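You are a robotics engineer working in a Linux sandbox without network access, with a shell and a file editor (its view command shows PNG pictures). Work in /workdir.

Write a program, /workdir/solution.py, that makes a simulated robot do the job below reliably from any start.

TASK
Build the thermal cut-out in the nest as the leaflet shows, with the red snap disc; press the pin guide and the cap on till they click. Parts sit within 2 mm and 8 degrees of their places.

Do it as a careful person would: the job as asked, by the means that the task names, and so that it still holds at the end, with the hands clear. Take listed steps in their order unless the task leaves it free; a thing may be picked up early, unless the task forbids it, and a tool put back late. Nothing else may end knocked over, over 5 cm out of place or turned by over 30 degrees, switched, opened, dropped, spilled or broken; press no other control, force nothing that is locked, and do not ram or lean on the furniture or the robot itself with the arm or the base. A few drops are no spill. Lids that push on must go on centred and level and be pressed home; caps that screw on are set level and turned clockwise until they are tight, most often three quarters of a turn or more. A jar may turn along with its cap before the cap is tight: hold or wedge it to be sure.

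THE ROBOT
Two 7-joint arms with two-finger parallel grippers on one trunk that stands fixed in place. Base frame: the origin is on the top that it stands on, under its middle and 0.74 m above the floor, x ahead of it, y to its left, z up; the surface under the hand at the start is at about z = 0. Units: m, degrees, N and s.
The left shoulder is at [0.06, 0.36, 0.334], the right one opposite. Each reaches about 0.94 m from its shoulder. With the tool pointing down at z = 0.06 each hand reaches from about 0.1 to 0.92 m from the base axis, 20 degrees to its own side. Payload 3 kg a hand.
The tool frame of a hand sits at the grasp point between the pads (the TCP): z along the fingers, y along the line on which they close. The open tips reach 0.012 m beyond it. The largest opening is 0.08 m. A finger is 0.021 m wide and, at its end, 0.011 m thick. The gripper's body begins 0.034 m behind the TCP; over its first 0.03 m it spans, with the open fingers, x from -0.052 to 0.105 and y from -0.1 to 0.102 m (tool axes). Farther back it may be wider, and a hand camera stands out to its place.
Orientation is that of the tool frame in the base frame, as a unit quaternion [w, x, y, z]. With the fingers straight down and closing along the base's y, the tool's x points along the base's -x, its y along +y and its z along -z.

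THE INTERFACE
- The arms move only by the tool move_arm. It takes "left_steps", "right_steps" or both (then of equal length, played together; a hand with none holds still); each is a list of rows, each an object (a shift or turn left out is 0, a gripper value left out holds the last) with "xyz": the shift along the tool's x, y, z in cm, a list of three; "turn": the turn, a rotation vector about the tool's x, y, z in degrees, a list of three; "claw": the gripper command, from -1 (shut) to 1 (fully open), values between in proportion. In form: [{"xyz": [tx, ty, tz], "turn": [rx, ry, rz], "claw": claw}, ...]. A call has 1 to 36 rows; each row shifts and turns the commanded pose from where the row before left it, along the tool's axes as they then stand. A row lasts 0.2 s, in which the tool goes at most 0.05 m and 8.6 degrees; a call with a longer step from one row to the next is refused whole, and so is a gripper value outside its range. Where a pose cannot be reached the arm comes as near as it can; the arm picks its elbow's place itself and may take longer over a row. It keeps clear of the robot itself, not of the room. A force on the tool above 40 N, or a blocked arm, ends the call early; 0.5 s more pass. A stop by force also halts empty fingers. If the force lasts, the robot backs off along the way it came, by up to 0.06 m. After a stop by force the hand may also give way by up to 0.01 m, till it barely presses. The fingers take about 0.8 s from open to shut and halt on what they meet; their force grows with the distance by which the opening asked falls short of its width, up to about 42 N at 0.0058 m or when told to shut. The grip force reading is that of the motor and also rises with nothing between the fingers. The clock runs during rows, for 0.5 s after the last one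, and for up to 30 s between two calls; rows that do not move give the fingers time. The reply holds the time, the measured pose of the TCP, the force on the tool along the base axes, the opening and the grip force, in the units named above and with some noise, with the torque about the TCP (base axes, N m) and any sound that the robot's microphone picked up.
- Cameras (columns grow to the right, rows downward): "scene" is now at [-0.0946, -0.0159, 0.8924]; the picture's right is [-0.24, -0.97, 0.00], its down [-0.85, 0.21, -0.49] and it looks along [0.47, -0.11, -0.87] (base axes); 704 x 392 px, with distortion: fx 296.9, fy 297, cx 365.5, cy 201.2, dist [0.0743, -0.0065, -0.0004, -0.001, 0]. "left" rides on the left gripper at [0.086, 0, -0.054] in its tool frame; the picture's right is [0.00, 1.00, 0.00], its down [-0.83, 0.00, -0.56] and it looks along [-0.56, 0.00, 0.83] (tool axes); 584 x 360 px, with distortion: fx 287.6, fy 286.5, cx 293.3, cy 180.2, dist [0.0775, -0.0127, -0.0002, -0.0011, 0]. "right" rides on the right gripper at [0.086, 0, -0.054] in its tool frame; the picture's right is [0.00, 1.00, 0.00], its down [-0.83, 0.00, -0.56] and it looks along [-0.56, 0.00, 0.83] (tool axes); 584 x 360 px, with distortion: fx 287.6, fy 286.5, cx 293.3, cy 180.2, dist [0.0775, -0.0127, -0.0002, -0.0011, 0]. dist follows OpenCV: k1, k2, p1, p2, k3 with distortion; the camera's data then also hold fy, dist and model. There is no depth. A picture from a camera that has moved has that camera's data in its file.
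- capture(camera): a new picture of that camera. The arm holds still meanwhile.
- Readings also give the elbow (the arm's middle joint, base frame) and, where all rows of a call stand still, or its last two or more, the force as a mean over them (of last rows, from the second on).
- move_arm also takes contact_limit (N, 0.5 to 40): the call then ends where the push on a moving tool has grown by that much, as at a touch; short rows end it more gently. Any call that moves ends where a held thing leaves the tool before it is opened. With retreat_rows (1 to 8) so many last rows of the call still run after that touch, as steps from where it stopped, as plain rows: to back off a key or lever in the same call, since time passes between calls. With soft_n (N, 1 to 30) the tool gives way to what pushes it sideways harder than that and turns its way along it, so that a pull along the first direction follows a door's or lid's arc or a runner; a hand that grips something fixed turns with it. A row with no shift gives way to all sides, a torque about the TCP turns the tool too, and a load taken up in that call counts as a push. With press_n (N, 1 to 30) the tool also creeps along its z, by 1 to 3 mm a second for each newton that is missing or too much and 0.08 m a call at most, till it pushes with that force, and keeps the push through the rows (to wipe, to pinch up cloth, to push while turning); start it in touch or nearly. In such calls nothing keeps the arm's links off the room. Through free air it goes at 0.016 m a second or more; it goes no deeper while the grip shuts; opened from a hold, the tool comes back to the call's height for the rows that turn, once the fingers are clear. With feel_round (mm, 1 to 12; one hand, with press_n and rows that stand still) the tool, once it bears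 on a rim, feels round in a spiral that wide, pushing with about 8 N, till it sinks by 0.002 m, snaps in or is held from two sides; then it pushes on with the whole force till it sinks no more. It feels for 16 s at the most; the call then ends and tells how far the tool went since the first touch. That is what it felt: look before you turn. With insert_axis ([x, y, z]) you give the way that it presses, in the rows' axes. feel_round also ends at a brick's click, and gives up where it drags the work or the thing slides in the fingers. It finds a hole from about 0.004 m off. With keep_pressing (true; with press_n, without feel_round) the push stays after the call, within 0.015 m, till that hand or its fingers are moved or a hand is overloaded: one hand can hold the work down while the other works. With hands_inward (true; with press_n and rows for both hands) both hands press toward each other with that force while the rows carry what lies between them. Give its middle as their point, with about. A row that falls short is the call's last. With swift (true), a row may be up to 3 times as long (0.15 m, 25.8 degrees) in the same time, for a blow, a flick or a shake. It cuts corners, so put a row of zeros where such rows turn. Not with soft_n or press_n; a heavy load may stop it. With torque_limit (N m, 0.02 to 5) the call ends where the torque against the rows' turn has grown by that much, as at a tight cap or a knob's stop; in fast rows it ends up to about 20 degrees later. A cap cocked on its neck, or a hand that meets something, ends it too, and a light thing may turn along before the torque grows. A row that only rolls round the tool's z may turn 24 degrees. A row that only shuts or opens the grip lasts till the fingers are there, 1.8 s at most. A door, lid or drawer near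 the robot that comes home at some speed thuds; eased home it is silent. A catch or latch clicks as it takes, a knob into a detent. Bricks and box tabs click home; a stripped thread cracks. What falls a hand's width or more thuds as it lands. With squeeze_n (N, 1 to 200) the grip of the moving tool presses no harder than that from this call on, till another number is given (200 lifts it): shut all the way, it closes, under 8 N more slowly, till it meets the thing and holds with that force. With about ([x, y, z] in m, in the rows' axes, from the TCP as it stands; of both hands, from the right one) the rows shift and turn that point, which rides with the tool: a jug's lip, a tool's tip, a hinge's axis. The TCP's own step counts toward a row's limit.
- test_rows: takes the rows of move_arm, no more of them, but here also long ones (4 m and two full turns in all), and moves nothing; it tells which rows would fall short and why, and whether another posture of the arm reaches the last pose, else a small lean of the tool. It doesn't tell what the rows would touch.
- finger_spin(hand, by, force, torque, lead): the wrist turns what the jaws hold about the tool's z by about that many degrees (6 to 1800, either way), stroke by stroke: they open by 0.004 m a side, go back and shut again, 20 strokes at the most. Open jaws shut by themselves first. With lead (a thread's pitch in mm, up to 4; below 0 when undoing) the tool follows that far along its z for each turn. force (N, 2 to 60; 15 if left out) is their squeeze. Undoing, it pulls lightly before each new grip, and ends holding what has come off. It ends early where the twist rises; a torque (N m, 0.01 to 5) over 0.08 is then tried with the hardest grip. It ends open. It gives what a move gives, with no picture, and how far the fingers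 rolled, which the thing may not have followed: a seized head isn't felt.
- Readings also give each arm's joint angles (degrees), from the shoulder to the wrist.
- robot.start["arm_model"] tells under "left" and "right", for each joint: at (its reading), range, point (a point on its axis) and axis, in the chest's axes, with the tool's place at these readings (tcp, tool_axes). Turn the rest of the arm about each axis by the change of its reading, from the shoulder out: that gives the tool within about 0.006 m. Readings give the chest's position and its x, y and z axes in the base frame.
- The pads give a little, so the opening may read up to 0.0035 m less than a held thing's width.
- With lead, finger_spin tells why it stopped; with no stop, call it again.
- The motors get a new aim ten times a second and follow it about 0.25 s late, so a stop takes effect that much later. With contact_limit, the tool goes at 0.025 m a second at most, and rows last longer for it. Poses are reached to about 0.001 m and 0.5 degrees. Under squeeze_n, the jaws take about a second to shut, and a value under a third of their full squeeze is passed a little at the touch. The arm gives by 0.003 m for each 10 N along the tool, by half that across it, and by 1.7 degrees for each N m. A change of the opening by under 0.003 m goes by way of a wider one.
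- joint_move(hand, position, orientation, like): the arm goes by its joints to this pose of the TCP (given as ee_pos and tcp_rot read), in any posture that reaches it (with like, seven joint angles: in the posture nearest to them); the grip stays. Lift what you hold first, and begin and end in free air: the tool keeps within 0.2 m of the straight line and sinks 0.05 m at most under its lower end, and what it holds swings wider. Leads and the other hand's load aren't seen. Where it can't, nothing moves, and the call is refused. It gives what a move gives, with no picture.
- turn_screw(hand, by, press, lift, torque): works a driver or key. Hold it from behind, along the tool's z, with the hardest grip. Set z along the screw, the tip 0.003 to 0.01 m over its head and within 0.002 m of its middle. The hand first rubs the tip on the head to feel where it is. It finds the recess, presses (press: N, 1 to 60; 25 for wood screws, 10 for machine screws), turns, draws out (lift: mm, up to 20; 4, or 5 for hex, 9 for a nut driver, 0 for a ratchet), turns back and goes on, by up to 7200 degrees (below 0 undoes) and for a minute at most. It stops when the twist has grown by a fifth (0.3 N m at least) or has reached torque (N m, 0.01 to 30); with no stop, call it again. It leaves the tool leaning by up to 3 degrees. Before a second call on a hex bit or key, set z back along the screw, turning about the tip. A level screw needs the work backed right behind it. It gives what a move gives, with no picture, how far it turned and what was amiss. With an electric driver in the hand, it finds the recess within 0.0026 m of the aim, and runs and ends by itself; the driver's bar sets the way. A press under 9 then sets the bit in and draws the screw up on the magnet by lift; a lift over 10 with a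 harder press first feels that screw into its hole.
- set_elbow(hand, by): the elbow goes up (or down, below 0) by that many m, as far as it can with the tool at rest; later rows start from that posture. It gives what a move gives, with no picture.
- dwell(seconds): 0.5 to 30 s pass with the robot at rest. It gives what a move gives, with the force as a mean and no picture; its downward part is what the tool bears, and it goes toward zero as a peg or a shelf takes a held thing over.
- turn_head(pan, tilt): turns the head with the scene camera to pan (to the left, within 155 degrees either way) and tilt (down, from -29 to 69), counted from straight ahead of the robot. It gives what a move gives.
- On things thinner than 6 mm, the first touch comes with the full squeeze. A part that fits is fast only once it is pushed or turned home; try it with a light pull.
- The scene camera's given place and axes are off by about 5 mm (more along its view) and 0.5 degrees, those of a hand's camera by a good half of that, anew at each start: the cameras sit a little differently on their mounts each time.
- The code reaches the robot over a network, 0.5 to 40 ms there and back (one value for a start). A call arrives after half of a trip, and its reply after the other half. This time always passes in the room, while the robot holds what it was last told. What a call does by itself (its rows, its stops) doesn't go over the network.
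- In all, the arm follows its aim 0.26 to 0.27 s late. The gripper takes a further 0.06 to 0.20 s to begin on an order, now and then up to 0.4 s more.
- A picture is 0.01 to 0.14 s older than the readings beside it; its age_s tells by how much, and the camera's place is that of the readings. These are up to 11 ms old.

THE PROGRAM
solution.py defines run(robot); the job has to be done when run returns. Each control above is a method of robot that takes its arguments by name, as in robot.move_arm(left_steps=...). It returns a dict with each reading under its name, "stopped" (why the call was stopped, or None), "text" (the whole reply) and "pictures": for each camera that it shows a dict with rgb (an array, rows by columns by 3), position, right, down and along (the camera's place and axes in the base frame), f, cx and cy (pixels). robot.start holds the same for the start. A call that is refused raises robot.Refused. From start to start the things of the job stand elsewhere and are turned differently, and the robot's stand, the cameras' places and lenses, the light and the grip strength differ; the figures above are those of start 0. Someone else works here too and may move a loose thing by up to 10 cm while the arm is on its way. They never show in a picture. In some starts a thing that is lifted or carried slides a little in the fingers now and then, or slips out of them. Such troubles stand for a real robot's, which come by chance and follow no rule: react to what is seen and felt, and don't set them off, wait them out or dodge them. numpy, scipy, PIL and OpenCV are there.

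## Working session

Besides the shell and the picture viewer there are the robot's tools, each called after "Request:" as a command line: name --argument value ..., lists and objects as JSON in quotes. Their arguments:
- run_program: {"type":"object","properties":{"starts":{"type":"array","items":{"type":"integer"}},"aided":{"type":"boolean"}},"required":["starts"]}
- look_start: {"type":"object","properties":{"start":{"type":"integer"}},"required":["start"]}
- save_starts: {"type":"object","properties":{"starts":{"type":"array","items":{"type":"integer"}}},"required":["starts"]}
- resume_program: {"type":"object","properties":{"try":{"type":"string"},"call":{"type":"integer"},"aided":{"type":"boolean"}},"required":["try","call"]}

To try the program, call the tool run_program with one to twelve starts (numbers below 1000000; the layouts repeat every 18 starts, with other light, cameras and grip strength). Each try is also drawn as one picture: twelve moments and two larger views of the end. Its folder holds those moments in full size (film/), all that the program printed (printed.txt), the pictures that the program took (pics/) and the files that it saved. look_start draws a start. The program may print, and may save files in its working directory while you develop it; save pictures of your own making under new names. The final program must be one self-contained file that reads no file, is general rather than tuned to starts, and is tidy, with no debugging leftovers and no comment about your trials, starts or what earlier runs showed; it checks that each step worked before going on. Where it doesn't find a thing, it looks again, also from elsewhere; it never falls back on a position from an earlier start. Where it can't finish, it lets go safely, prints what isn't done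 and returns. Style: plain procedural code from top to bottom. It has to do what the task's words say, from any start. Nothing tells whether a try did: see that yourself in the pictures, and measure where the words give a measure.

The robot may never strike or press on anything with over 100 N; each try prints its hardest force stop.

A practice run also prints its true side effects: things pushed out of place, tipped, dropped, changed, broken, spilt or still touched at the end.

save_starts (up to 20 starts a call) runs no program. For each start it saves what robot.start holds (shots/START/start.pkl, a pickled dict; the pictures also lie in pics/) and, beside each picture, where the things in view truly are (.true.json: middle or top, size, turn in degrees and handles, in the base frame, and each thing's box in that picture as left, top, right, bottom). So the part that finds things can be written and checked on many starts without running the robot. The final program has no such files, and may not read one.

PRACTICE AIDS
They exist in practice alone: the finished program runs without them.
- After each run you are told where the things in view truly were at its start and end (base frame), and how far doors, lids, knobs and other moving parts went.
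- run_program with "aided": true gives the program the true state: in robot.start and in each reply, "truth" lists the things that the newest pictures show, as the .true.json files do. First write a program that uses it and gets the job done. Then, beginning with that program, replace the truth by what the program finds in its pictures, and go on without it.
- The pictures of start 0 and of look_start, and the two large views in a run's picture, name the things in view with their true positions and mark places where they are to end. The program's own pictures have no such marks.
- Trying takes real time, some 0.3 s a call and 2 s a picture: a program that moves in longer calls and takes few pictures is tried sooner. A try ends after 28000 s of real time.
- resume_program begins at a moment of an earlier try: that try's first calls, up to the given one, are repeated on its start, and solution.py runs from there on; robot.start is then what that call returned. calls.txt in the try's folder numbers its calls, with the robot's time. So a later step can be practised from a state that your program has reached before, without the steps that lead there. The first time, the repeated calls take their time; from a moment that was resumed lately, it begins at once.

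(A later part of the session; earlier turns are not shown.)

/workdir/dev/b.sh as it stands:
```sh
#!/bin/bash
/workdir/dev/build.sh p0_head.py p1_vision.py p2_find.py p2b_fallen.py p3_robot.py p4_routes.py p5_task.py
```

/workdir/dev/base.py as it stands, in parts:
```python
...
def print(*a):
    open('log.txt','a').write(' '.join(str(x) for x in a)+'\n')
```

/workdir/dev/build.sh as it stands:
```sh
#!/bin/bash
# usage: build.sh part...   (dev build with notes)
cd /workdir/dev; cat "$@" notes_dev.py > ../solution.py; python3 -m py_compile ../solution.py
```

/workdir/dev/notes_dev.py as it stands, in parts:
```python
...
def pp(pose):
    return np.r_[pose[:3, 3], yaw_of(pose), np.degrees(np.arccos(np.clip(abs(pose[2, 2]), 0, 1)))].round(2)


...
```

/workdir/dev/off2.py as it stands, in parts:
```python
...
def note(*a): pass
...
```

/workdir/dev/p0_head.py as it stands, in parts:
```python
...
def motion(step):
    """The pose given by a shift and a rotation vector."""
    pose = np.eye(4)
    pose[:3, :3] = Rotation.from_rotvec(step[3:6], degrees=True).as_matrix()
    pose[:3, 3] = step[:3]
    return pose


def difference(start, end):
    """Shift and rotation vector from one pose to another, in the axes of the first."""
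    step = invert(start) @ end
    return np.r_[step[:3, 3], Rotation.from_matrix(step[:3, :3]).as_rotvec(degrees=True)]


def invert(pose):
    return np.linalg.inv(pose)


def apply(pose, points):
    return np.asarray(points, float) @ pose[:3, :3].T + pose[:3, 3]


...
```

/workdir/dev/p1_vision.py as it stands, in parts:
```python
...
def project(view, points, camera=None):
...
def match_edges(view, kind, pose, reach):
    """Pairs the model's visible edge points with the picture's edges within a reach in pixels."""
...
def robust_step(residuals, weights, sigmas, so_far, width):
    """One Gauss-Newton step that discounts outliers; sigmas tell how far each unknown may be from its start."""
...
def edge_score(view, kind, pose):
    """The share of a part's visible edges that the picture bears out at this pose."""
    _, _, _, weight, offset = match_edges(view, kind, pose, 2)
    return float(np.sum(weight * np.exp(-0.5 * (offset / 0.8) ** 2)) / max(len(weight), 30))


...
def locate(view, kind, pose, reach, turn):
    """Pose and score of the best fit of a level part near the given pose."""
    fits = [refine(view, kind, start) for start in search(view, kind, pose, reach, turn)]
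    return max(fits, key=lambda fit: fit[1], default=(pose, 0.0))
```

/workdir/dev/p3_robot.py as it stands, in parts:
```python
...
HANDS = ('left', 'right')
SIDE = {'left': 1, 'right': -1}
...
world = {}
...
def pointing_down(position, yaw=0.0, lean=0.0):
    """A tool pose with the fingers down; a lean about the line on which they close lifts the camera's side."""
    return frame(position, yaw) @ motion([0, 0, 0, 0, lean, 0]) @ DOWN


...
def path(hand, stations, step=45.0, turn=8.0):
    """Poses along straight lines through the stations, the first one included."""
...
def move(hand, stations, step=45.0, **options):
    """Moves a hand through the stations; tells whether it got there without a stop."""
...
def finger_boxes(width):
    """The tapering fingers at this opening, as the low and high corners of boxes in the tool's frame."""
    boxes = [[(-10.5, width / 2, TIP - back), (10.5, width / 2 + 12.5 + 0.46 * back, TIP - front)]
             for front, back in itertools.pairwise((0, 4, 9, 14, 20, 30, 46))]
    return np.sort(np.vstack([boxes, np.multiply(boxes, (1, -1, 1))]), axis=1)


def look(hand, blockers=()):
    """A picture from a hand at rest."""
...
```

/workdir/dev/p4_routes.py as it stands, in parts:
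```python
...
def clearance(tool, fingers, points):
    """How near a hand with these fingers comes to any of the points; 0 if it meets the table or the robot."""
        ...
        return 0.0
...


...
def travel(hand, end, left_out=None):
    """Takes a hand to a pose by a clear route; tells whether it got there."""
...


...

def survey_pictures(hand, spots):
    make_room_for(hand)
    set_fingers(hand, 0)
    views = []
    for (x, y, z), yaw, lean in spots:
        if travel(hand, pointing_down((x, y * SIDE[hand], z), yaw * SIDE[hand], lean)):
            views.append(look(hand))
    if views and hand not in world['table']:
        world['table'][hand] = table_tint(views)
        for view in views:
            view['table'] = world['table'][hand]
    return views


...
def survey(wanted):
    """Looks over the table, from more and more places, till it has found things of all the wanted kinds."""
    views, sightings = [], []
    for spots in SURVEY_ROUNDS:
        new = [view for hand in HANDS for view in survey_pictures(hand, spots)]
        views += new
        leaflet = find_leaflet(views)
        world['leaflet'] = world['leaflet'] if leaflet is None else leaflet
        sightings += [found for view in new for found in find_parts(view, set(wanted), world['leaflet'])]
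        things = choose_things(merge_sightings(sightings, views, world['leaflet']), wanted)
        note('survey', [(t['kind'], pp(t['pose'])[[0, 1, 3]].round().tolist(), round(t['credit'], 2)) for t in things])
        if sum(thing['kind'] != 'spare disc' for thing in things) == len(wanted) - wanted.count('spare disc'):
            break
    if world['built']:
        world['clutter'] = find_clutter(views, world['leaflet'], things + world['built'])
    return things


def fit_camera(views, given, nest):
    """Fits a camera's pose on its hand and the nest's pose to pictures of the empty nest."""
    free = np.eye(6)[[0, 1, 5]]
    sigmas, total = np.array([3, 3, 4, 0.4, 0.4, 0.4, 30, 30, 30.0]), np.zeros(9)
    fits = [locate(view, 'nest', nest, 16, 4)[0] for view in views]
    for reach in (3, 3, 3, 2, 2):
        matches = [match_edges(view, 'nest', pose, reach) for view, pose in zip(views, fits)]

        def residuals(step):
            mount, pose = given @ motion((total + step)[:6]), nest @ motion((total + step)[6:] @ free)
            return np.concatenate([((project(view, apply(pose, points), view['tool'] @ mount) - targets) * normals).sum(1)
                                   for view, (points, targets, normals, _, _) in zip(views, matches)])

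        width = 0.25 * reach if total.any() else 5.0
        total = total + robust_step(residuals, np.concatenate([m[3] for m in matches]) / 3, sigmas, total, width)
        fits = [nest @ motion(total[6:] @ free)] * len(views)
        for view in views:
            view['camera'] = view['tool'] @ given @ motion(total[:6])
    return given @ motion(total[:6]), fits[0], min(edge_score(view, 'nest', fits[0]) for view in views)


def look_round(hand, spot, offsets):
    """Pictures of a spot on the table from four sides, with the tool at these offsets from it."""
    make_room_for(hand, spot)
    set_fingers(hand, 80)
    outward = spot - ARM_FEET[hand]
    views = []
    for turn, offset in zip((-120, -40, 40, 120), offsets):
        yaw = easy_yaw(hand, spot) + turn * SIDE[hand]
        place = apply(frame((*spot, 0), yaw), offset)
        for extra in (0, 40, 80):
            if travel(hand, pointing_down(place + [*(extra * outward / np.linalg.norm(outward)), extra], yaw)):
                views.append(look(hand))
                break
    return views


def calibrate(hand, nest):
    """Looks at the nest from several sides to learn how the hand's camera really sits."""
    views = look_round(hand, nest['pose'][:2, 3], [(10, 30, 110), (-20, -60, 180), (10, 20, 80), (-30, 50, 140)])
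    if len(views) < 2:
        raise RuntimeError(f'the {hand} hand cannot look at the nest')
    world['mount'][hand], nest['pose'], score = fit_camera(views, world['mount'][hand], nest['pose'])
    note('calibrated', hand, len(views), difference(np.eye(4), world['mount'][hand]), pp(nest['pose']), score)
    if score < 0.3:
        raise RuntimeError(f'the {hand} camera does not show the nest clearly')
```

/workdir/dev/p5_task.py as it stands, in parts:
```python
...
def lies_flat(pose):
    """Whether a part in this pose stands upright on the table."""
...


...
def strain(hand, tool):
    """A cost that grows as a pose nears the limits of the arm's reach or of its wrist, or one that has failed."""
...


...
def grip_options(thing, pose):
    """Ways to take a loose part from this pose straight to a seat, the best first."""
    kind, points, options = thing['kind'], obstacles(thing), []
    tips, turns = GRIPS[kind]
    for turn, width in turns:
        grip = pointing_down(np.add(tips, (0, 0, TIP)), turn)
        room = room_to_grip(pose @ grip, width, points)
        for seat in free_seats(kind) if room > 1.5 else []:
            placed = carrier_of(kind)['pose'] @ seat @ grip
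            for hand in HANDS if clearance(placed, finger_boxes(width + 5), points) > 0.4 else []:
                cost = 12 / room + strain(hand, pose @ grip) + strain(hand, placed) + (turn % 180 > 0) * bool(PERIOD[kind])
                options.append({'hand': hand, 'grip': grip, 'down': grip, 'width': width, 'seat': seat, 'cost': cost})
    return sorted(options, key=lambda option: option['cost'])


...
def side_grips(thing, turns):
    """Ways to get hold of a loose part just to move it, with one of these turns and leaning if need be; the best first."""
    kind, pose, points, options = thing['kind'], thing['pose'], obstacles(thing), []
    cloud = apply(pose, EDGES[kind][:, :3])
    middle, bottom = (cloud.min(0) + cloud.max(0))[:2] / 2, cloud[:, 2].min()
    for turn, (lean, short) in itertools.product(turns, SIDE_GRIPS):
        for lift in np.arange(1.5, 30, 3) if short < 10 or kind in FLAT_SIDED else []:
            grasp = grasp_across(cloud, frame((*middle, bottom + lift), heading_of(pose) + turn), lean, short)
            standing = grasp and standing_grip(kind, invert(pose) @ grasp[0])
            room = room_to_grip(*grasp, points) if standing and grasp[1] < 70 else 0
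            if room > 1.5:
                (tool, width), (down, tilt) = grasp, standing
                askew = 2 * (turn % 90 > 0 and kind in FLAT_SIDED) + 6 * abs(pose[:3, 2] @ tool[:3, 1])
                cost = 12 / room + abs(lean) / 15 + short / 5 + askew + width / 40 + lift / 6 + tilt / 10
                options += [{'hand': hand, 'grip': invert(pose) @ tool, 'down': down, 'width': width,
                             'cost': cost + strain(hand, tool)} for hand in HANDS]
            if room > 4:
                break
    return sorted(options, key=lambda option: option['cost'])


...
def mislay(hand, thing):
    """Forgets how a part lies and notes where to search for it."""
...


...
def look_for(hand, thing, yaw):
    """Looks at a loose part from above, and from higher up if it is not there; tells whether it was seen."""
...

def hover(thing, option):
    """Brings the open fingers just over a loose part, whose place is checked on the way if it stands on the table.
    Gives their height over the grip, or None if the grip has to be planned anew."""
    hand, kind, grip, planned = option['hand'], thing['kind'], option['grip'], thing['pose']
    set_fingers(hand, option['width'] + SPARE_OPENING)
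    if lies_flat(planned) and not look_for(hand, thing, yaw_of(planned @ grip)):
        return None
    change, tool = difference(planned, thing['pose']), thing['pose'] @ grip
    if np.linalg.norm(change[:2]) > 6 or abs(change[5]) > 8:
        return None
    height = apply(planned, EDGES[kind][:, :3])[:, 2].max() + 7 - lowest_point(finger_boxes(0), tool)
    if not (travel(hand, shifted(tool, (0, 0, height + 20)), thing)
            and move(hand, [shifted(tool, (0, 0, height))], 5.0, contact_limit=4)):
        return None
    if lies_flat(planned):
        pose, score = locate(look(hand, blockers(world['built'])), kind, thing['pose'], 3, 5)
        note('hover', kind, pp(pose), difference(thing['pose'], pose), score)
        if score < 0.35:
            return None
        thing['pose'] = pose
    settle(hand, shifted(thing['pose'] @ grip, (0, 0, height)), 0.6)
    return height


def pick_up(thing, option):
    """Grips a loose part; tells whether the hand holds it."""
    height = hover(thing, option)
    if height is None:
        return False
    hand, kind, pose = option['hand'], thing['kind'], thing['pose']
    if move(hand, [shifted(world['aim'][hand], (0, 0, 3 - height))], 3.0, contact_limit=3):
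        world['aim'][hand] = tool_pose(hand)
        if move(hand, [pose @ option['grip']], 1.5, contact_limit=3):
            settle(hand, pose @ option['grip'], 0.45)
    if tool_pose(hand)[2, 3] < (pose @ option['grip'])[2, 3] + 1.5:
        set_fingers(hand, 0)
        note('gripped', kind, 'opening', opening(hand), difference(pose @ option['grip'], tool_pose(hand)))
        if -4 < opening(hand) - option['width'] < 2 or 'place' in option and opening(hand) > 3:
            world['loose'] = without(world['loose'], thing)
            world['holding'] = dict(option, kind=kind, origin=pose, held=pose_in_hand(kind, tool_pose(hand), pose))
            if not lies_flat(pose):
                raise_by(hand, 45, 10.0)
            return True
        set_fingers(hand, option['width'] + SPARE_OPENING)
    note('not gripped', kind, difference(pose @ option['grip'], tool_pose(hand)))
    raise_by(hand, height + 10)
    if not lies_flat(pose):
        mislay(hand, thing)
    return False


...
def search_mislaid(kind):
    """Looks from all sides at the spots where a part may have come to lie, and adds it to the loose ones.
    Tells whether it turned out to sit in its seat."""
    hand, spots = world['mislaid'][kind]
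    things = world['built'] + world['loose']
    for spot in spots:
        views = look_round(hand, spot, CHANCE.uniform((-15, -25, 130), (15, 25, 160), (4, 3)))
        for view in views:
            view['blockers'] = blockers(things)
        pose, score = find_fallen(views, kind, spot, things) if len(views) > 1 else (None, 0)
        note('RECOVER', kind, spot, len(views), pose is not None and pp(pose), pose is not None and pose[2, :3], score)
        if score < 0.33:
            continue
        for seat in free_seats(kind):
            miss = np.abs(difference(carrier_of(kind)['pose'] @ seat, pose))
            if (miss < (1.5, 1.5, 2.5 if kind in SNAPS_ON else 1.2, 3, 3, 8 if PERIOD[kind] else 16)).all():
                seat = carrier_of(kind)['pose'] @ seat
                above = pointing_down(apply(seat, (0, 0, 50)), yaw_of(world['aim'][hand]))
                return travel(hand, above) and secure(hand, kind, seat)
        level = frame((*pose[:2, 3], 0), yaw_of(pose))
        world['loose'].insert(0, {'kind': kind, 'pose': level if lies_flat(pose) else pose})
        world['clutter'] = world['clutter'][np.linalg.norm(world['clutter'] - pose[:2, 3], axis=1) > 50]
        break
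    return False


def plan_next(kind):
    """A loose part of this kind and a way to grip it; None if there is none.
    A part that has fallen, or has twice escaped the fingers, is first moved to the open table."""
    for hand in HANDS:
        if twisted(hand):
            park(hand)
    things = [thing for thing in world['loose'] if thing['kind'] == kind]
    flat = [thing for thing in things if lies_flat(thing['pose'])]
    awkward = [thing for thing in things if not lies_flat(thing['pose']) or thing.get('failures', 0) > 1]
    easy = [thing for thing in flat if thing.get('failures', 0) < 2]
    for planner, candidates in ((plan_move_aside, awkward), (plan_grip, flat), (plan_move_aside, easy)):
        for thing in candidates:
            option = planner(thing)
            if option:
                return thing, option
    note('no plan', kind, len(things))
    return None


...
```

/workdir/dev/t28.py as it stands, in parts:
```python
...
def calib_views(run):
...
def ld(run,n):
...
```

```bash
cd /workdir && python3 - <<'E'
s=open('dev/p4_routes.py').read()
a=s.index('def fit_camera'); b=s.index('def look_round')
new='''def fit_camera(views, given, nest, depth):
    """Fits a camera's pose on its hand and the nest's pose to pictures of the empty nest.
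    The fit begins with the camera this much farther along its view than given."""
    free = np.eye(6)[[0, 1, 5]]
    sigmas, total = np.array([3, 3, 7, 0.4, 0.4, 0.4, 30, 30, 30.0]), depth * np.eye(9)[2]
    for view in views:
        view['camera'] = view['tool'] @ given @ motion(total[:6])
    fits = [locate(view, 'nest', nest, 16, 4)[0] for view in views]
    for reach, width in ((3, 5), (3, 0.75), (3, 0.75), (2, 0.5), (2, 0.5)):
        matches = [match_edges(view, 'nest', pose, reach) for view, pose in zip(views, fits)]

        def residuals(step):
            mount, pose = given @ motion((total + step)[:6]), nest @ motion((total + step)[6:] @ free)
            return np.concatenate([((project(view, apply(pose, points), view['tool'] @ mount) - targets) * normals).sum(1)
                                   for view, (points, targets, normals, _, _) in zip(views, matches)])

        total = total + robust_step(residuals, np.concatenate([m[3] for m in matches]) / 3, sigmas, total, width)
        fits = [nest @ motion(total[6:] @ free)] * len(views)
        for view in views:
            view['camera'] = view['tool'] @ given @ motion(total[:6])
    return given @ motion(total[:6]), fits[0], min(edge_score(view, 'nest', fits[0]) for view in views)


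'''
open('dev/p4_routes.py','w').write(s[:a]+new+s[b:])
E
cat > dev/t30.py <<'E'
import sys; sys.path.insert(0,'dev')
from t28 import *
for run in sys.argv[1:]:
  run=os.path.basename(run)
  try: C=calib_views(run)
  except Exception as e: print(run,e); continue
  for hand,ns,nest,mount,score in C:
    V=[ld(run,n) for n in ns]; given=invert(V[0]['tool'])@V[0]['camera']
    t=time.time(); R=[fit_camera(V,given,nest,d) for d in (0,-6,6,-12,12,-18,18)]
    best=max(R,key=lambda r:r[2])
    print(run,hand,len(V),'old',score,'new',np.array([r[2] for r in R]),difference(given,best[0]),'vs old',np.abs(difference(motion(mount),best[0]))[:3].max().round(2),round(time.time()-t,1),flush=True)
E
python3 dev/t30.py runs/035_*
```

```text
035_start140 left 4 old 0.53 new [0.53 0.53 0.53 0.33 0.22 0.28 0.18] [ 1.24  0.8   0.25 -0.21 -0.3   0.29] vs old 0.03 5.9
035_start140 right 4 old 0.45 new [0.45 0.29 0.45 0.25 0.45 0.26 0.3 ] [-0.72 -1.71  3.2  -0.37  0.08 -0.55] vs old 0.01 5.8
035_start141 left 4 old 0.56 new [0.56 0.56 0.56 0.56 0.15 0.18 0.22] [-1.39 -0.55 -3.52 -0.38  0.25 -0.01] vs old 0.01 5.7
035_start141 right 4 old 0.56 new [0.56 0.56 0.5  0.56 0.22 0.31 0.19] [ 0.11 -1.17 -1.83 -0.44 -0.43 -0.45] vs old 0.01 5.7
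035_start142 left 4 old 0.63 new [0.63 0.63 0.31 0.63 0.32 0.25 0.24] [-2.93  0.61 -3.23 -0.31  0.09  0.42] vs old 0.01 5.4
035_start142 right 4 old 0.59 new [0.59 0.59 0.59 0.22 0.3  0.31 0.4 ] [ 0.17  0.2   0.98  0.06  0.31 -0.16] vs old 0.0 5.4
035_start143 left 4 old 0.65 new [0.65 0.65 0.64 0.65 0.24 0.38 0.25] [ 1.28 -0.69 -4.14 -0.22 -0.12 -0.11] vs old 0.0 5.7
035_start143 right 4 old 0.28 new [0.29 0.64 0.26 0.64 0.26 0.4  0.22] [-1.42  0.65 -7.94  0.03 -0.12  0.02] vs old 5.05 5.5
035_start144 left 4 old 0.62 new [0.62 0.25 0.62 0.2  0.62 0.24 0.26] [ 0.9  -2.79  3.68  0.11  0.15 -0.03] vs old 0.0 6.0
035_start144 right 4 old 0.65 new [0.65 0.65 0.38 0.27 0.21 0.3  0.22] [ 1.88  3.01 -0.02  0.15  0.2   0.21] vs old 0.0 5.8
035_start145 left 4 old 0.65 new [0.65 0.66 0.65 0.34 0.18 0.26 0.2 ] [-1.56 -0.33 -0.6  -0.04 -0.16  0.13] vs old 0.01 5.6
035_start145 right 4 old 0.56 new [0.56 0.56 0.56 0.29 0.29 0.3  0.35] [ 1.39  2.24  1.55 -0.22  0.26  0.1 ] vs old 0.0 5.4
035_start146 left 4 old 0.67 new [0.67 0.67 0.67 0.36 0.3  0.3  0.29] [-2.99 -3.84 -1.55 -0.13 -0.35 -0.2 ] vs old 0.01 5.2
035_start146 right 4 old 0.61 new [0.61 0.3  0.61 0.27 0.61 0.25 0.24] [ 0.25 -0.72  5.54 -0.6   0.26  0.  ] vs old 0.06 5.5
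035_start147 left 4 old 0.64 new [0.64 0.64 0.19 0.64 0.2  0.36 0.14] [-1.5  -4.52 -7.73 -0.2  -0.14  0.04] vs old 0.01 5.4
035_start147 right 4 old 0.66 new [0.66 0.66 0.31 0.66 0.2  0.34 0.22] [ 0.45  1.27 -7.81  0.32 -0.09  0.11] vs old 0.01 5.5
035_start148 left 4 old 0.48 new [0.48 0.48 0.47 0.48 0.2  0.26 0.14] [-1.5   1.89 -3.97 -0.19  0.28  0.18] vs old 0.01 5.3
035_start148 right 4 old 0.31 new [0.32 0.31 0.54 0.25 0.54 0.18 0.25] [-0.36 -1.05 11.25 -0.35 -0.09  0.11] vs old 7.19 5.3
035_start154 left 4 old 0.04 new [0.03 0.05 0.03 0.04 0.04 0.03 0.04] [ 1.95 -0.89 -4.72  0.15 -0.02 -0.06] vs old 8.38 5.3
035_start155 left 4 old 0.6 new [0.6  0.6  0.6  0.6  0.59 0.24 0.22] [ 0.44  5.09  1.14  0.33 -0.24 -0.12] vs old 0.0 5.2
035_start155 right 4 old 0.61 new [0.61 0.61 0.61 0.33 0.35 0.29 0.36] [ 0.28  0.27  2.74 -0.11  0.18  0.13] vs old 0.0 5.4
035_start157 left 4 old 0.69 new [0.69 0.69 0.69 0.4  0.23 0.32 0.21] [ 0.13  3.49 -0.94  0.24  0.22 -0.04] vs old 0.0 5.1
035_start157 right 4 old 0.54 new [0.54 0.54 0.29 0.54 0.19 0.43 0.18] [-2.39  2.89 -5.71 -0.11 -0.11 -0.33] vs old 0.01 5.3
```

```bash
cd /workdir && python3 - <<'E'
s=open('dev/p4_routes.py').read()
a=s.index('def calibrate')
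s=s[:a]+'''def calibrate(hand, nest):
    """Looks at the nest from several sides to learn how the hand's camera really sits; tells whether that worked."""
    for offsets, enough in (([(10, 30, 110), (-20, -60, 180), (10, 20, 80), (-30, 50, 140)], 0.42),
                            ([(-20, -30, 150), (10, 25, 100), (-10, 50, 170), (10, -20, 90)], 0.35)):
        views = look_round(hand, nest['pose'][:2, 3], offsets)
        if len(views) > 1:
            fits = [fit_camera(views, world['mount'][hand], nest['pose'], depth) for depth in range(-18, 19, 6)]
            mount, pose, score = max(fits, key=lambda fit: fit[2])
            note('calibrated', hand, len(views), difference(np.eye(4), mount), pp(pose), score)
            if score > enough:
                world['mount'][hand], nest['pose'] = mount, pose
                return True
    return False
'''
s=s.replace('''    views = []
    for (x, y, z), yaw, lean in spots:
        if travel(hand, pointing_down((x, y * SIDE[hand], z), yaw * SIDE[hand], lean)):
            views.append(look(hand))
''','''    views = []
    for side in (SIDE[hand],) if len(world['sighted']) > 1 else (SIDE[hand], -SIDE[hand]):
        for (x, y, z), yaw, lean in spots:
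            if travel(hand, pointing_down((x, y * side, z), yaw * side, lean)):
                views.append(look(hand))
''')
s=s.replace('''def survey_pictures(hand, spots):
''','''def survey_pictures(hand, spots):
    """A hand's pictures of its half of the table, and of the other half if it has the only working camera."""
''')
s=s.replace("new = [view for hand in HANDS for view in survey_pictures(hand, spots)]","new = [view for hand in world['sighted'] for view in survey_pictures(hand, spots)]")
open('dev/p4_routes.py','w').write(s)

s=open('dev/p5_task.py').read()
s=s.replace("for hand in HANDS if clearance(placed, finger_boxes(width + 5), points) > 0.4 else []:","for hand in world['sighted'] if clearance(placed, finger_boxes(width + 5), points) > 0.4 else []:")
s=s.replace("""                             'cost': cost + strain(hand, tool)} for hand in HANDS]""","""                             'cost': cost + strain(hand, tool) + 100 * (hand not in world['sighted'])} for hand in HANDS]""")
s=s.replace('''def hover(thing, option):
    """Brings the open fingers just over a loose part, whose place is checked on the way if it stands on the table.
''','''def can_check(hand, pose):
    """Whether one picture from this hand tells the place of a part that lies thus."""
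    return hand in world['sighted'] and lies_flat(pose)


def hover(thing, option):
    """Brings the open fingers just over a loose part, whose place is checked on the way where that can be done.
''')
s=s.replace("if lies_flat(planned) and not look_for(","if can_check(hand, planned) and not look_for(")
s=s.replace("""    if lies_flat(planned):
        pose, score = locate(""","""    if can_check(hand, planned):
        pose, score = locate(""")
s=s.replace("""    if not lies_flat(pose):
        mislay(hand, thing)""","""    if not can_check(hand, pose):
        mislay(hand, thing)""")
s=s.replace("""    things = world['built'] + world['loose']
    for spot in spots:""","""    hand, things = hand if hand in world['sighted'] else world['sighted'][0], world['built'] + world['loose']
    for spot in spots:""")
s=s.replace("""    try:
        for hand in HANDS:
            move(""","""    world['sighted'] = [hand for hand in HANDS if robot.start['pictures'][hand]['rgb'].max() > 50]
    try:
        for hand in HANDS:
            move(""")
s=s.replace("""        for hand in HANDS:
            calibrate(hand, world['built'][0])
""","""        world['sighted'] = [hand for hand in world['sighted'] if calibrate(hand, world['built'][0])]
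        if not world['sighted']:
            raise RuntimeError('neither hand camera shows the nest clearly')
""")
open('dev/p5_task.py','w').write(s)
E
dev/b.sh; grep -n -B12 -A6 "joint move" runs/035_start142/log.txt | cut -c1-260 | tail -60; cat runs/035_start142/printed.txt; sed -n '/^\[39[0-9]/,$p' runs/035_start157/log.txt | cut -c1-200
```

```text
7-[46 51s 61w]    test left [197.38 191.46 140.    28.41   0.  ] row 3 (row 3: joint 2, 4 at its end (1 is at the shoulder); short by 0.048 m and 0.0 degrees; another posture of the arm reaches the last pose)
8-[47 51s 61w]    test left [197.38 191.46 140.    28.41   0.  ] row 3 (row 3: joint 2, 4 at its end (1 is at the shoulder); short by 0.046 m and 0.0 degrees; another posture of the arm reaches the last pose)
9-[48 51s 61w]    test left [197.38 191.46 140.    28.41   0.  ] row 1, 2 (row 1: joint 4 at its end (1 is at the shoulder); short by 0.057 m and 0.0 degrees; another posture of the arm reaches the last pose)
10-[49 51s 61w]    test left [197.38 191.46 140.    28.41   0.  ] row 2, 3 (row 2: joint 2, 4 at its end (1 is at the shoulder); short by 0.04 m and 40.0 degrees; another posture of the arm reaches the last pose)
11-[50 51s 62w]    test left [197.38 191.46 140.    28.41   0.  ] row 4, 5 (row 4: joint 2, 4 at its end (1 is at the shoulder); short by 0.042 m and 0.0 degrees; another posture of the arm reaches the last pose)
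12-[51 51s 62w]    test left [197.38 191.46 140.    28.41   0.  ] row 3, 4 (row 3: joint 2, 4 at its end (1 is at the shoulder); short by 0.039 m and 0.0 degrees; another posture of the arm reaches the last pose)
13-[52 51s 62w]    test left [197.38 191.46 140.    28.41   0.  ] row 2, 3, 4 (row 2: joint 2, 4 at its end (1 is at the shoulder); short by 0.042 m and 0.0 degrees; another posture of the arm reaches the last pose)
14-[53 51s 63w]    test left [197.38 191.46 140.    28.41   0.  ] row 3 (row 3: joint 2, 4 at its end (1 is at the shoulder); short by 0.111 m and 0.0 degrees; another posture of the arm reaches the last pose)
15-[54 51s 63w]    test left [197.38 191.46 140.    28.41   0.  ] row 5 (row 5: joint 2, 4 at its end (1 is at the shoulder); short by 0.108 m and 0.0 degrees; another posture of the arm reaches the last pose)
16-[55 51s 63w]    test left [197.38 191.46 140.    28.41   0.  ] row 4 (row 4: joint 2, 4 at its end (1 is at the shoulder); short by 0.108 m and 0.0 degrees; another posture of the arm reaches the last pose)
17-[56 51s 64w]    test left [197.38 191.46 140.    28.41   0.  ] row 4 (row 4: joint 2, 4 at its end (1 is at the shoulder); short by 0.108 m and 0.0 degrees; another posture of the arm reaches the last pose)
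18-[60 55s 68w] calibrated left 4 [ 87.7   -2.72 -56.51 -27.22 -26.86  87.35] [249.84 160.01   0.   -90.53   0.  ] 0.63
19:[62 58s 70w] joint move left [-53.8, -56.3, 34.2, 153.2, 28.3, 79.4, -39.1]
20-[63 60s 72w]    now [-16.0, -46.8, 4.0, 155.2, 3.0, 71.3, -14.2]
21-[80 81s 91w] calibrated right 4 [ 85.49  -0.23 -53.7  -26.93 -26.5   86.8 ] [249.86 160.     0.   -90.01   0.  ] 0.59
22-[80 81s 91w] no plan body 0
23:[82 86s 94w] joint move right [33.1, -58.1, -35.4, 153.1, -29.7, 80.8, 17.7]
24-[83 88s 95w]    now [-15.8, -46.7, 3.8, 155.2, 3.1, 71.4, -14.0]
25-[103 104s 174w] survey [('spare disc', [370.0, 121.0, -0.0], 0.71), ('body', [360.0, 30.0, 41.0], 0.63), ('bridge', [198.0, 305.0, -39.0], 0.62), ('disc', [336.0, 239.0, -0.0], 0.6), ('guide', [160.0, 152.0, -86.0], 0.59), ('terminal', [311.0, -81.0, 38.0],
26-[105 104s 195w] plan aside body right [357.1   27.1   16.46  41.36  22.  ] to [300.     0.     0.    91.36   0.  ] cost 4.59
27-[110 130s 199w]    seen spare disc [369.99 120.53   0.    -0.     0.  ] moved 0.74 score 0.81 0.81
28-[110 130s 199w]    seen body [360.94  32.78   0.    41.87   0.  ] moved 2.72 score 0.66 0.66
29-[115 134s 202w] hover body [361.73  33.38   0.    41.51   0.  ] [ 0.99 -0.08  0.    0.    0.   -0.36] 0.58
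--
83-[263 300s 356w]    settled 5 [-0.04  0.03  0.5  -0.21  0.01  0.29]
84-[264 304s 359w] lowered [0. 0.] [ 0.74  0.57 -0.    0.21 -0.01 -0.29] [-0.5, -0.1, -0.1]
85-[265 305s 360w] drawn [ 0.94  0.57 -0.    0.37 -0.01 -0.29] [0.4, 0.9, 0.2]
86-[270 310s 363w] placed terminal [249.58 137.68  22.   -86.15   0.  ] [ 0.55 -0.91  0.    0.    0.    3.98] 0.62
87-[272 310s 368w] plan aside bridge right [199.62 303.79  18.41 141.44  12.  ] to [280.   -40.     0.   -88.56   0.  ] cost 3.65
88-[279 319s 373w]    seen bridge [196.25 305.56   0.   -37.99   0.  ] moved 1.41 score 0.74 0.74
89-[280 319s 374w]    test right [198.24 304.01  53.82 142.01  12.  ] row 2 (row 2: the arm would meet the robot's body; short by 0.011 m and 0.0 degrees; another posture of the arm reaches the last pose)
90-[285 323s 377w] hover bridge [195.37 305.62   0.   -39.1    0.  ] [-0.73 -0.49  0.    0.    0.   -1.1 ] 0.71
91-[292 329s 380w]    settled 5 [-1.88  1.18 -0.65 -0.28  0.06  0.62]
92-[300 337s 386w]    settled 5 [-2.14  1.82 -2.54 -0.28  0.06  0.62]
93-[301 338s 387w] gripped bridge opening 9.00 [ 2.15 -1.72  2.73  0.28 -0.06 -0.62]
94-[304 339s 388w]    test right [197.33 304.04  32.41 140.9   12.  ] row 1, 2, 3 (row 1: the arm would meet the robot's body; short by 0.013 m and 0.0 degrees; no clear posture reaches the last pose from here; it does with the tool turned by [-1.0, 15.0, 2.0]
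95:[306 344s 392w] joint move right [-127.4, 72.4, 134.8, 150.7, -42.7, 93.9, 32.1]
96-[306 344s 393w]    now [-127.4, 72.4, 134.8, 150.7, -42.7, 93.9, 32.1]
97-[309 356s 405w] set down bridge [ 5.3  -2.24  2.26  0.18  0.27  0.74]
98-[312 359s 411w]    test right [197.33 304.04  18.41 140.9   12.  ] row 2, 3 (row 2: the arm would meet the robot's body; short by 0.004 m and 1.0 degrees; no clear posture reaches the last pose from here; it does with the tool turned by [-11.0, 9.0, 3.0] de
99-[314 359s 411w] plan aside bridge right [197.67 304.59  18.41 155.9   12.  ] to [300.   40.    0.  -89.1   0. ] cost 3.69
100-[316 363s 412w]    test right [195.37 305.62 130.   155.9    0.  ] row 2 (row 2: the arm would meet the robot's body; short by 0.045 m and 15.0 degrees; no clear posture reaches the last pose from here; it does with the tool turned by [6.0, 14.0, 0.0] degr
101-[320 366s 415w]    seen bridge [199.33 305.15   0.   -39.86   0.  ] moved 3.99 score 0.82 0.82
--
155-[462 505s 530w] gripped cap opening 40.10 [-0.04  0.38  0.5  -0.1   0.06  0.  ]
156-[467 510s 536w] held cap opening 40.10 sag 0.00 0.51
157-[467 510s 536w]    truth cap [ 1.1  -1.16 -0.  ] tilt 0 yaw 0.00
158-[467 510s 536w] carrier [ 0.1  -0.1   0.    0.    0.    0.02] 0.65
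159-[470 512s 539w]    settled 2 [-0.12 -0.23 -0.6  -0.1   0.06  0.12]
160-[471 515s 541w] lowered [0. 0.] [ 0.36  0.02 -4.    0.    0.   -0.12] [0.6, -0.8, -0.1]
161-[472 516s 542w] lowered [0. 0.] [-0.23  0.84 -3.    0.1  -0.06 -0.12] [0.5, 0.3, 0.2]
162-[478 521s 546w]    settled 0 [-0.71  0.41  0.2   0.16  0.04 -0.31]
163-[481 524s 548w]    settled 1 [-0.08  0.48  0.    0.1  -0.06 -0.31]
164-[482 527s 551w]    sound: heard snap
165-[482 527s 551w] pressed cap right 15 [-0.46 -0.73  0.2  -0.06 -0.1   0.31] [0.3, -2.4, 14.8] True
166-[486 531s 553w] placed cap [249.57 160.96  42.    -0.12   0.  ] [-0.27  0.49  0.    0.    0.    0.  ] 0.72
167:[488 535s 556w] joint move right [-131.2, 69.2, 135.8, 151.5, -40.3, 90.0, 29.1]
168-[489 541s 559w]    now [-16.0, -46.6, 4.2, 155.0, 3.0, 71.5, -14.1]
169-[489 541s 559w] end
The body has slipped from the fingers.
The right arm could not be parked: it found no way there; nothing moved
The cut-out is built.
[395 439s 411w]    settled 5 [ 0.18 -0.31 -0.    0.15 -0.06 -0.08]
[396 440s 412w] gripped cap opening 39.60 [-0.25  0.23  0.2  -0.15  0.06  0.08]
[401 444s 416w] held cap opening 39.60 sag 0.00 0.68
[401 444s 416w]    truth cap [ 0.82  1.04 -0.1 ] tilt 0 yaw 0.45
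[401 444s 416w] carrier [0.43 0.16 0.   0.   0.   0.1 ] 0.76
[403 446s 418w]    settled 1 [ 0.17  0.09  0.1  -0.03 -0.28  0.33]
[404 448s 420w] lowered [0. 0.] [-0.13  0.43 -2.1   0.03  0.28 -0.16] [0.1, 0.0, -0.4]
[410 454s 423w]    settled 0 [ 0.37 -0.06 -0.7   0.03 -0.41  0.1 ]
[412 456s 425w]    settled 0 [ 0.24  0.28  1.    0.03 -0.41  0.1 ]
[413 459s 428w]    sound: heard snap, pop
[413 459s 428w] pressed cap left 15 [-0.75  0.57 -0.   -0.12  0.34 -0.01] [-2.6, 1.4, 15.8] True
[417 462s 431w] placed cap [300.45 -41.16  42.    29.8    0.  ] [ 0.08 -0.31  0.    0.    0.    0.  ] 0.78
[424 470s 436w]    settled 3 [-0.43 -0.6   0.4   0.11 -0.   -0.27]
[427 474s 439w]    sound: heard snap
[430 478s 442w] REFASTENED left True False
[432 484s 445w] joint move left [-137.5, 64.3, 138.9, 152.2, -36.3, 86.5, 24.8]
[433 489s 448w]    now [-16.0, -46.5, 4.0, 155.1, 3.0, 71.5, -14.1]
[433 489s 448w] end
```

```bash
cd /workdir; grep -h "pressed" runs/03[1-5]*/log.txt | awk '{print $5,$7,$NF, $(NF-1)}' | sort | uniq -c | awk '{print $2,$3,$4}' | sort | uniq -c; grep -l pop runs/0*/log.txt
```

```text
      1 cap 15 False
     25 cap 15 True
     26 guide 15 True
runs/025_start47/log.txt
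runs/027_start47/log.txt
runs/027_start50/log.txt
runs/027_start65/log.txt
runs/028_start43/log.txt
runs/028_start46/log.txt
runs/028_start47/log.txt
runs/028_start52/log.txt
runs/028_start65/log.txt
runs/029_start43/log.txt
runs/029_start46/log.txt
runs/029_start47/log.txt
runs/029_start52/log.txt
runs/029_start65/log.txt
runs/035_start157/log.txt
```

Request:
run_program --starts '[143,148,154]' --aided true

```text
start 143: the program ran to its end; ended at 510 s after 419 calls; force stops 0; side effects: none; picture: runs/040_start143/film.png
truly, at the start (base frame, m): ceramic body middle [0.422, 0.126, 0.012], turned -84.0 degrees; terminal block middle [0.162, -0.121, 0.007], turned 52.0 degrees; terminal block middle [0.217, 0.121, 0.007], turned -15.0 degrees; contact bridge middle [0.192, 0.179, 0.007], turned 5.0 degrees; red snap disc middle [0.19, -0.012, 0.004], turned -174.0 degrees; pin guide middle [0.286, -0.067, 0.006], turned -36.0 degrees; sensing cap middle [0.439, -0.141, 0.006], turned -135.0 degrees; leaflet middle [0.59, 0.143, 0.133], turned -98.0 degrees; thumb nut middle [0.44, 0.46, 0.008], turned 90.0 degrees; blue snap disc middle [0.42, 0.02, 0.004], turned 90.0 degrees; thumb nut middle [0.38, 0.46, 0.008], turned 90.0 degrees; brass spacer middle [0.44, 0.53, 0.006], turned -90.0 degrees; cartridge heater middle [0.308, 0.458, 0.03], turned -90.0 degrees; brass spacer middle [0.38, 0.53, 0.006], turned -90.0 degrees; dial thermometer middle [0.308, 0.52, 0.041], turned -90.0 degrees; ceramic stand-off middle [0.44, 0.595, 0.01], turned -90.0 degrees
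truly, at the end (base frame, m): ceramic body middle [0.3, 0.061, 0.028], turned 90.0 degrees; terminal block middle [0.301, 0.082, 0.029], turned 89.0 degrees; terminal block middle [0.3, 0.039, 0.029], turned -90.0 degrees; red snap disc middle [0.301, 0.061, 0.046], turned 179.0 degrees; pin guide middle [0.3, 0.061, 0.04], turned -90.0 degrees; sensing cap middle [0.3, 0.061, 0.048], turned -105.0 degrees; dial thermometer middle [0.308, 0.52, 0.041], turned -90.0 degrees; cartridge heater middle [0.308, 0.458, 0.03], turned -90.0 degrees; thumb nut middle [0.38, 0.46, 0.008], turned 90.0 degrees; thumb nut middle [0.44, 0.46, 0.008], turned 90.0 degrees; cartridge heater middle [0.308, 0.582, 0.03], turned -90.0 degrees; brass spacer middle [0.38, 0.53, 0.006], turned -90.0 degrees; brass spacer middle [0.44, 0.53, 0.006], turned -90.0 degrees; sample switch middle [0.252, 0.586, 0.022], turned -90.0 degrees; ceramic stand-off middle [0.38, 0.595, 0.01], turned -90.0 degrees; ceramic stand-off middle [0.44, 0.595, 0.01], turned -90.0 degrees
The cut-out is built.

start 148: the program ran to its end; ended at 510 s after 451 calls; force stops 0; side effects: none; picture: runs/040_start148/film.png
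truly, at the start (base frame, m): ceramic body middle [0.182, 0.261, 0.012], turned -23.0 degrees; terminal block middle [0.43, 0.05, 0.007], turned 126.0 degrees; terminal block middle [0.231, -0.231, 0.007], turned -28.0 degrees; contact bridge middle [0.164, -0.192, 0.007], turned 74.0 degrees; red snap disc middle [0.227, -0.17, 0.004], turned -132.0 degrees; pin guide middle [0.155, -0.078, 0.006], turned 148.0 degrees; sensing cap middle [0.366, -0.122, 0.006], turned -152.0 degrees; leaflet middle [0.572, -0.008, 0.133], turned -93.0 degrees; blue snap disc middle [0.37, -0.03, 0.004], turned 90.0 degrees
truly, at the end (base frame, m): ceramic body middle [0.25, 0.011, 0.028], turned -90.0 degrees; terminal block middle [0.25, 0.033, 0.029], turned 90.0 degrees; pin guide middle [0.25, 0.011, 0.04], turned -90.0 degrees; sensing cap middle [0.25, 0.011, 0.048], turned -122.0 degrees; thumb nut middle [0.33, 0.41, 0.008], turned 90.0 degrees; thumb nut middle [0.39, 0.41, 0.008], turned 90.0 degrees; brass spacer middle [0.33, 0.48, 0.006], turned -90.0 degrees; brass spacer middle [0.39, 0.48, 0.006], turned -90.0 degrees; ceramic stand-off middle [0.33, 0.545, 0.01], turned -90.0 degrees; ceramic stand-off middle [0.39, 0.545, 0.01], turned -90.0 degrees; finger guard middle [0.39, 0.72, 0.036], turned -90.0 degrees
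The cut-out is built.

start 154: the program ran to its end; ended at 556 s after 850 calls; force stops 0; side effects: none; picture: runs/040_start154/film.png
truly, at the start (base frame, m): ceramic body middle [0.302, 0.176, 0.012], turned -90.0 degrees; terminal block middle [0.327, -0.091, 0.007], turned 77.0 degrees; terminal block middle [0.155, -0.127, 0.007], turned 5.0 degrees; contact bridge middle [0.212, -0.317, 0.007], turned 174.0 degrees; red snap disc middle [0.18, -0.016, 0.004], turned -112.0 degrees; pin guide middle [0.186, -0.189, 0.006], turned 3.0 degrees; sensing cap middle [0.333, -0.19, 0.006], turned 105.0 degrees; leaflet middle [0.533, -0.168, 0.133], turned -89.0 degrees; blue snap disc middle [0.37, -0.13, 0.004], turned 90.0 degrees; thumb nut middle [0.39, 0.31, 0.008], turned 90.0 degrees; brass spacer middle [0.39, 0.38, 0.006], turned -90.0 degrees; thumb nut middle [0.33, 0.31, 0.008], turned 90.0 degrees; ceramic stand-off middle [0.39, 0.445, 0.01], turned -90.0 degrees; brass spacer middle [0.33, 0.38, 0.006], turned -90.0 degrees
truly, at the end (base frame, m): ceramic body middle [0.25, -0.09, 0.028], turned -90.0 degrees; terminal block middle [0.249, -0.068, 0.029], turned 90.0 degrees; pin guide middle [0.25, -0.09, 0.04], turned 90.0 degrees; sensing cap middle [0.25, -0.09, 0.048], turned 105.0 degrees; dial thermometer middle [0.258, 0.37, 0.041], turned -90.0 degrees; cartridge heater middle [0.258, 0.432, 0.03], turned -90.0 degrees; ceramic stand-off middle [0.33, 0.445, 0.01], turned -90.0 degrees; ceramic stand-off middle [0.39, 0.445, 0.01], turned -90.0 degrees; brass spacer middle [0.33, 0.38, 0.006], turned -90.0 degrees; brass spacer middle [0.39, 0.38, 0.006], turned -90.0 degrees; cartridge heater middle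 [0.258, 0.308, 0.03], turned -90.0 degrees; thumb nut middle [0.33, 0.31, 0.008], turned 90.0 degrees; thumb nut middle [0.39, 0.31, 0.008], turned 90.0 degrees; sample switch middle [0.202, 0.348, 0.022], turned -90.0 degrees; finger guard middle [0.39, 0.62, 0.036], turned -90.0 degrees; sample switch middle [0.202, 0.304, 0.022], turned -90.0 degrees
The cut-out is built.
```

```bash
cd /workdir && cp solution.py dev/sol_040.py; python3 dev/sum.py 040 150; grep -h "calibrated\|survey" runs/040_start154/log.txt | cut -c1-330
```

```text
== 040_start143 [419 510s 406w] end | lowers 11 placed 7 plans 10 failed tests 0
   [293] hover disc [186.28 -13.21 0. -0. 0. ] [-4.22 -0.81 0. 0. 0. 0. ] 0.02
   [304] found again disc [207.55 62.18 0. -0. 0. ] 0.69
   [308] plan aside disc right [207.55 62.18 13.6 30. 0. ] to [320. -79.93 0. -0. 0. ] cost 2.18
   [327] set down disc [-0.18 -0.29 0.1 -0.28 0.16 -0.13]
== 040_start148 [451 510s 425w] end | lowers 15 placed 7 plans 10 failed tests 5
   [94] plan aside body right [184.32 259.9 15.41 156.62 12. ] to [320. 150.36 0. -73.38 0. ] cost 3.49
   [114] set down body [-0.82 0.12 -0.42 -0. 0.1 -0.15]
   [187] plan aside terminal left [428.38 50.22 15.41 -9.26 12. ] to [380. 130.36 0. 125.74 0. ] cost 4.76
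   [206] set down terminal [-0.48 0.49 0.32 -0.01 0.25 0.2 ]
   [242] held terminal opening 10.90 sag -1.00 0.31
   [248] held terminal opening 10.90 sag -0.50 0.32
   [257] held terminal opening 10.90 sag -1.00 0.32
   [265] held terminal opening 10.90 sag -0.50 0.31
   [274] held terminal opening 10.90 sag -0.50 0.33
   [448] placed cap [248.97 11.61 42. 29.5 0. ] [ 0.57 1.93 0. 0. 0. -0. ] 0.77
== 040_start154 [850 556s 611w] end | lowers 13 placed 7 plans 10 failed tests 434
   [308] plan aside bridge right [ 216.9 -311.3 20.15 54.76 35. ] to [300. 30.05 0. 94.76 0. ] cost 14.32
   [449] plan aside bridge right [ 219.11 -313.69 20.15 23.49 35. ] to [300. 30.05 0. 93.49 0. ] cost 14.48
   [471] set down bridge [-1. -0.05 -0.52 0. 0.04 -0.2 ]
   [672] plan aside guide right [ 186.35 -184.68 16.29 93.69 20. ] to [240. 50.05 0. 53.69 0. ] cost 11.57
   [716] set down guide [ 1.21 -0.58 -2.98 -0.13 -0.34 0.21]
   [764] placed guide [249.56 -90.95 34. 90.56 0. ] [-1.6 -0.36 0. 0. 0. 0.38] 0.04
   [848] placed cap [249.24 -89.13 42. 0.49 0. ] [0.28 0.51 0. 0. 0. 0. ] 0.18
[21 17s 25w] survey [('nest', [253.0, -91.0, 90.0], 0.56)]
[38 47s 50w] calibrated right 4 [ 87.89   1.52 -53.02 -26.7  -26.78  86.87] [249.85 -89.95   0.    90.12   0.  ] 0.55
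[55 66s 82w] survey [('spare disc', [370.0, -130.0, -0.0], 0.64), ('bridge', [213.0, -317.0, -5.0], 0.6), ('disc', [181.0, -16.0, -0.0], 0.59), ('cap', [333.0, -190.0, -0.0], 0.58), ('terminal', [327.0, -90.0, 78.0], 0.56), ('terminal', [155.0, -127.0, 7.0], 0.53), ('guide', [186.0, -190.0, 3.0], 0.46)]
[78 111s 128w] survey [('spare disc', [370.0, -130.0, -0.0], 0.68), ('disc', [181.0, -16.0, -0.0], 0.64), ('bridge', [213.0, -317.0, -5.0], 0.61), ('cap', [333.0, -190.0, -0.0], 0.6), ('terminal', [327.0, -90.0, 78.0], 0.56), ('guide', [187.0, -189.0, 3.0], 0.55), ('terminal', [155.0, -127.0, 7.0], 0.52), ('body', [302.0, 176.0,
```

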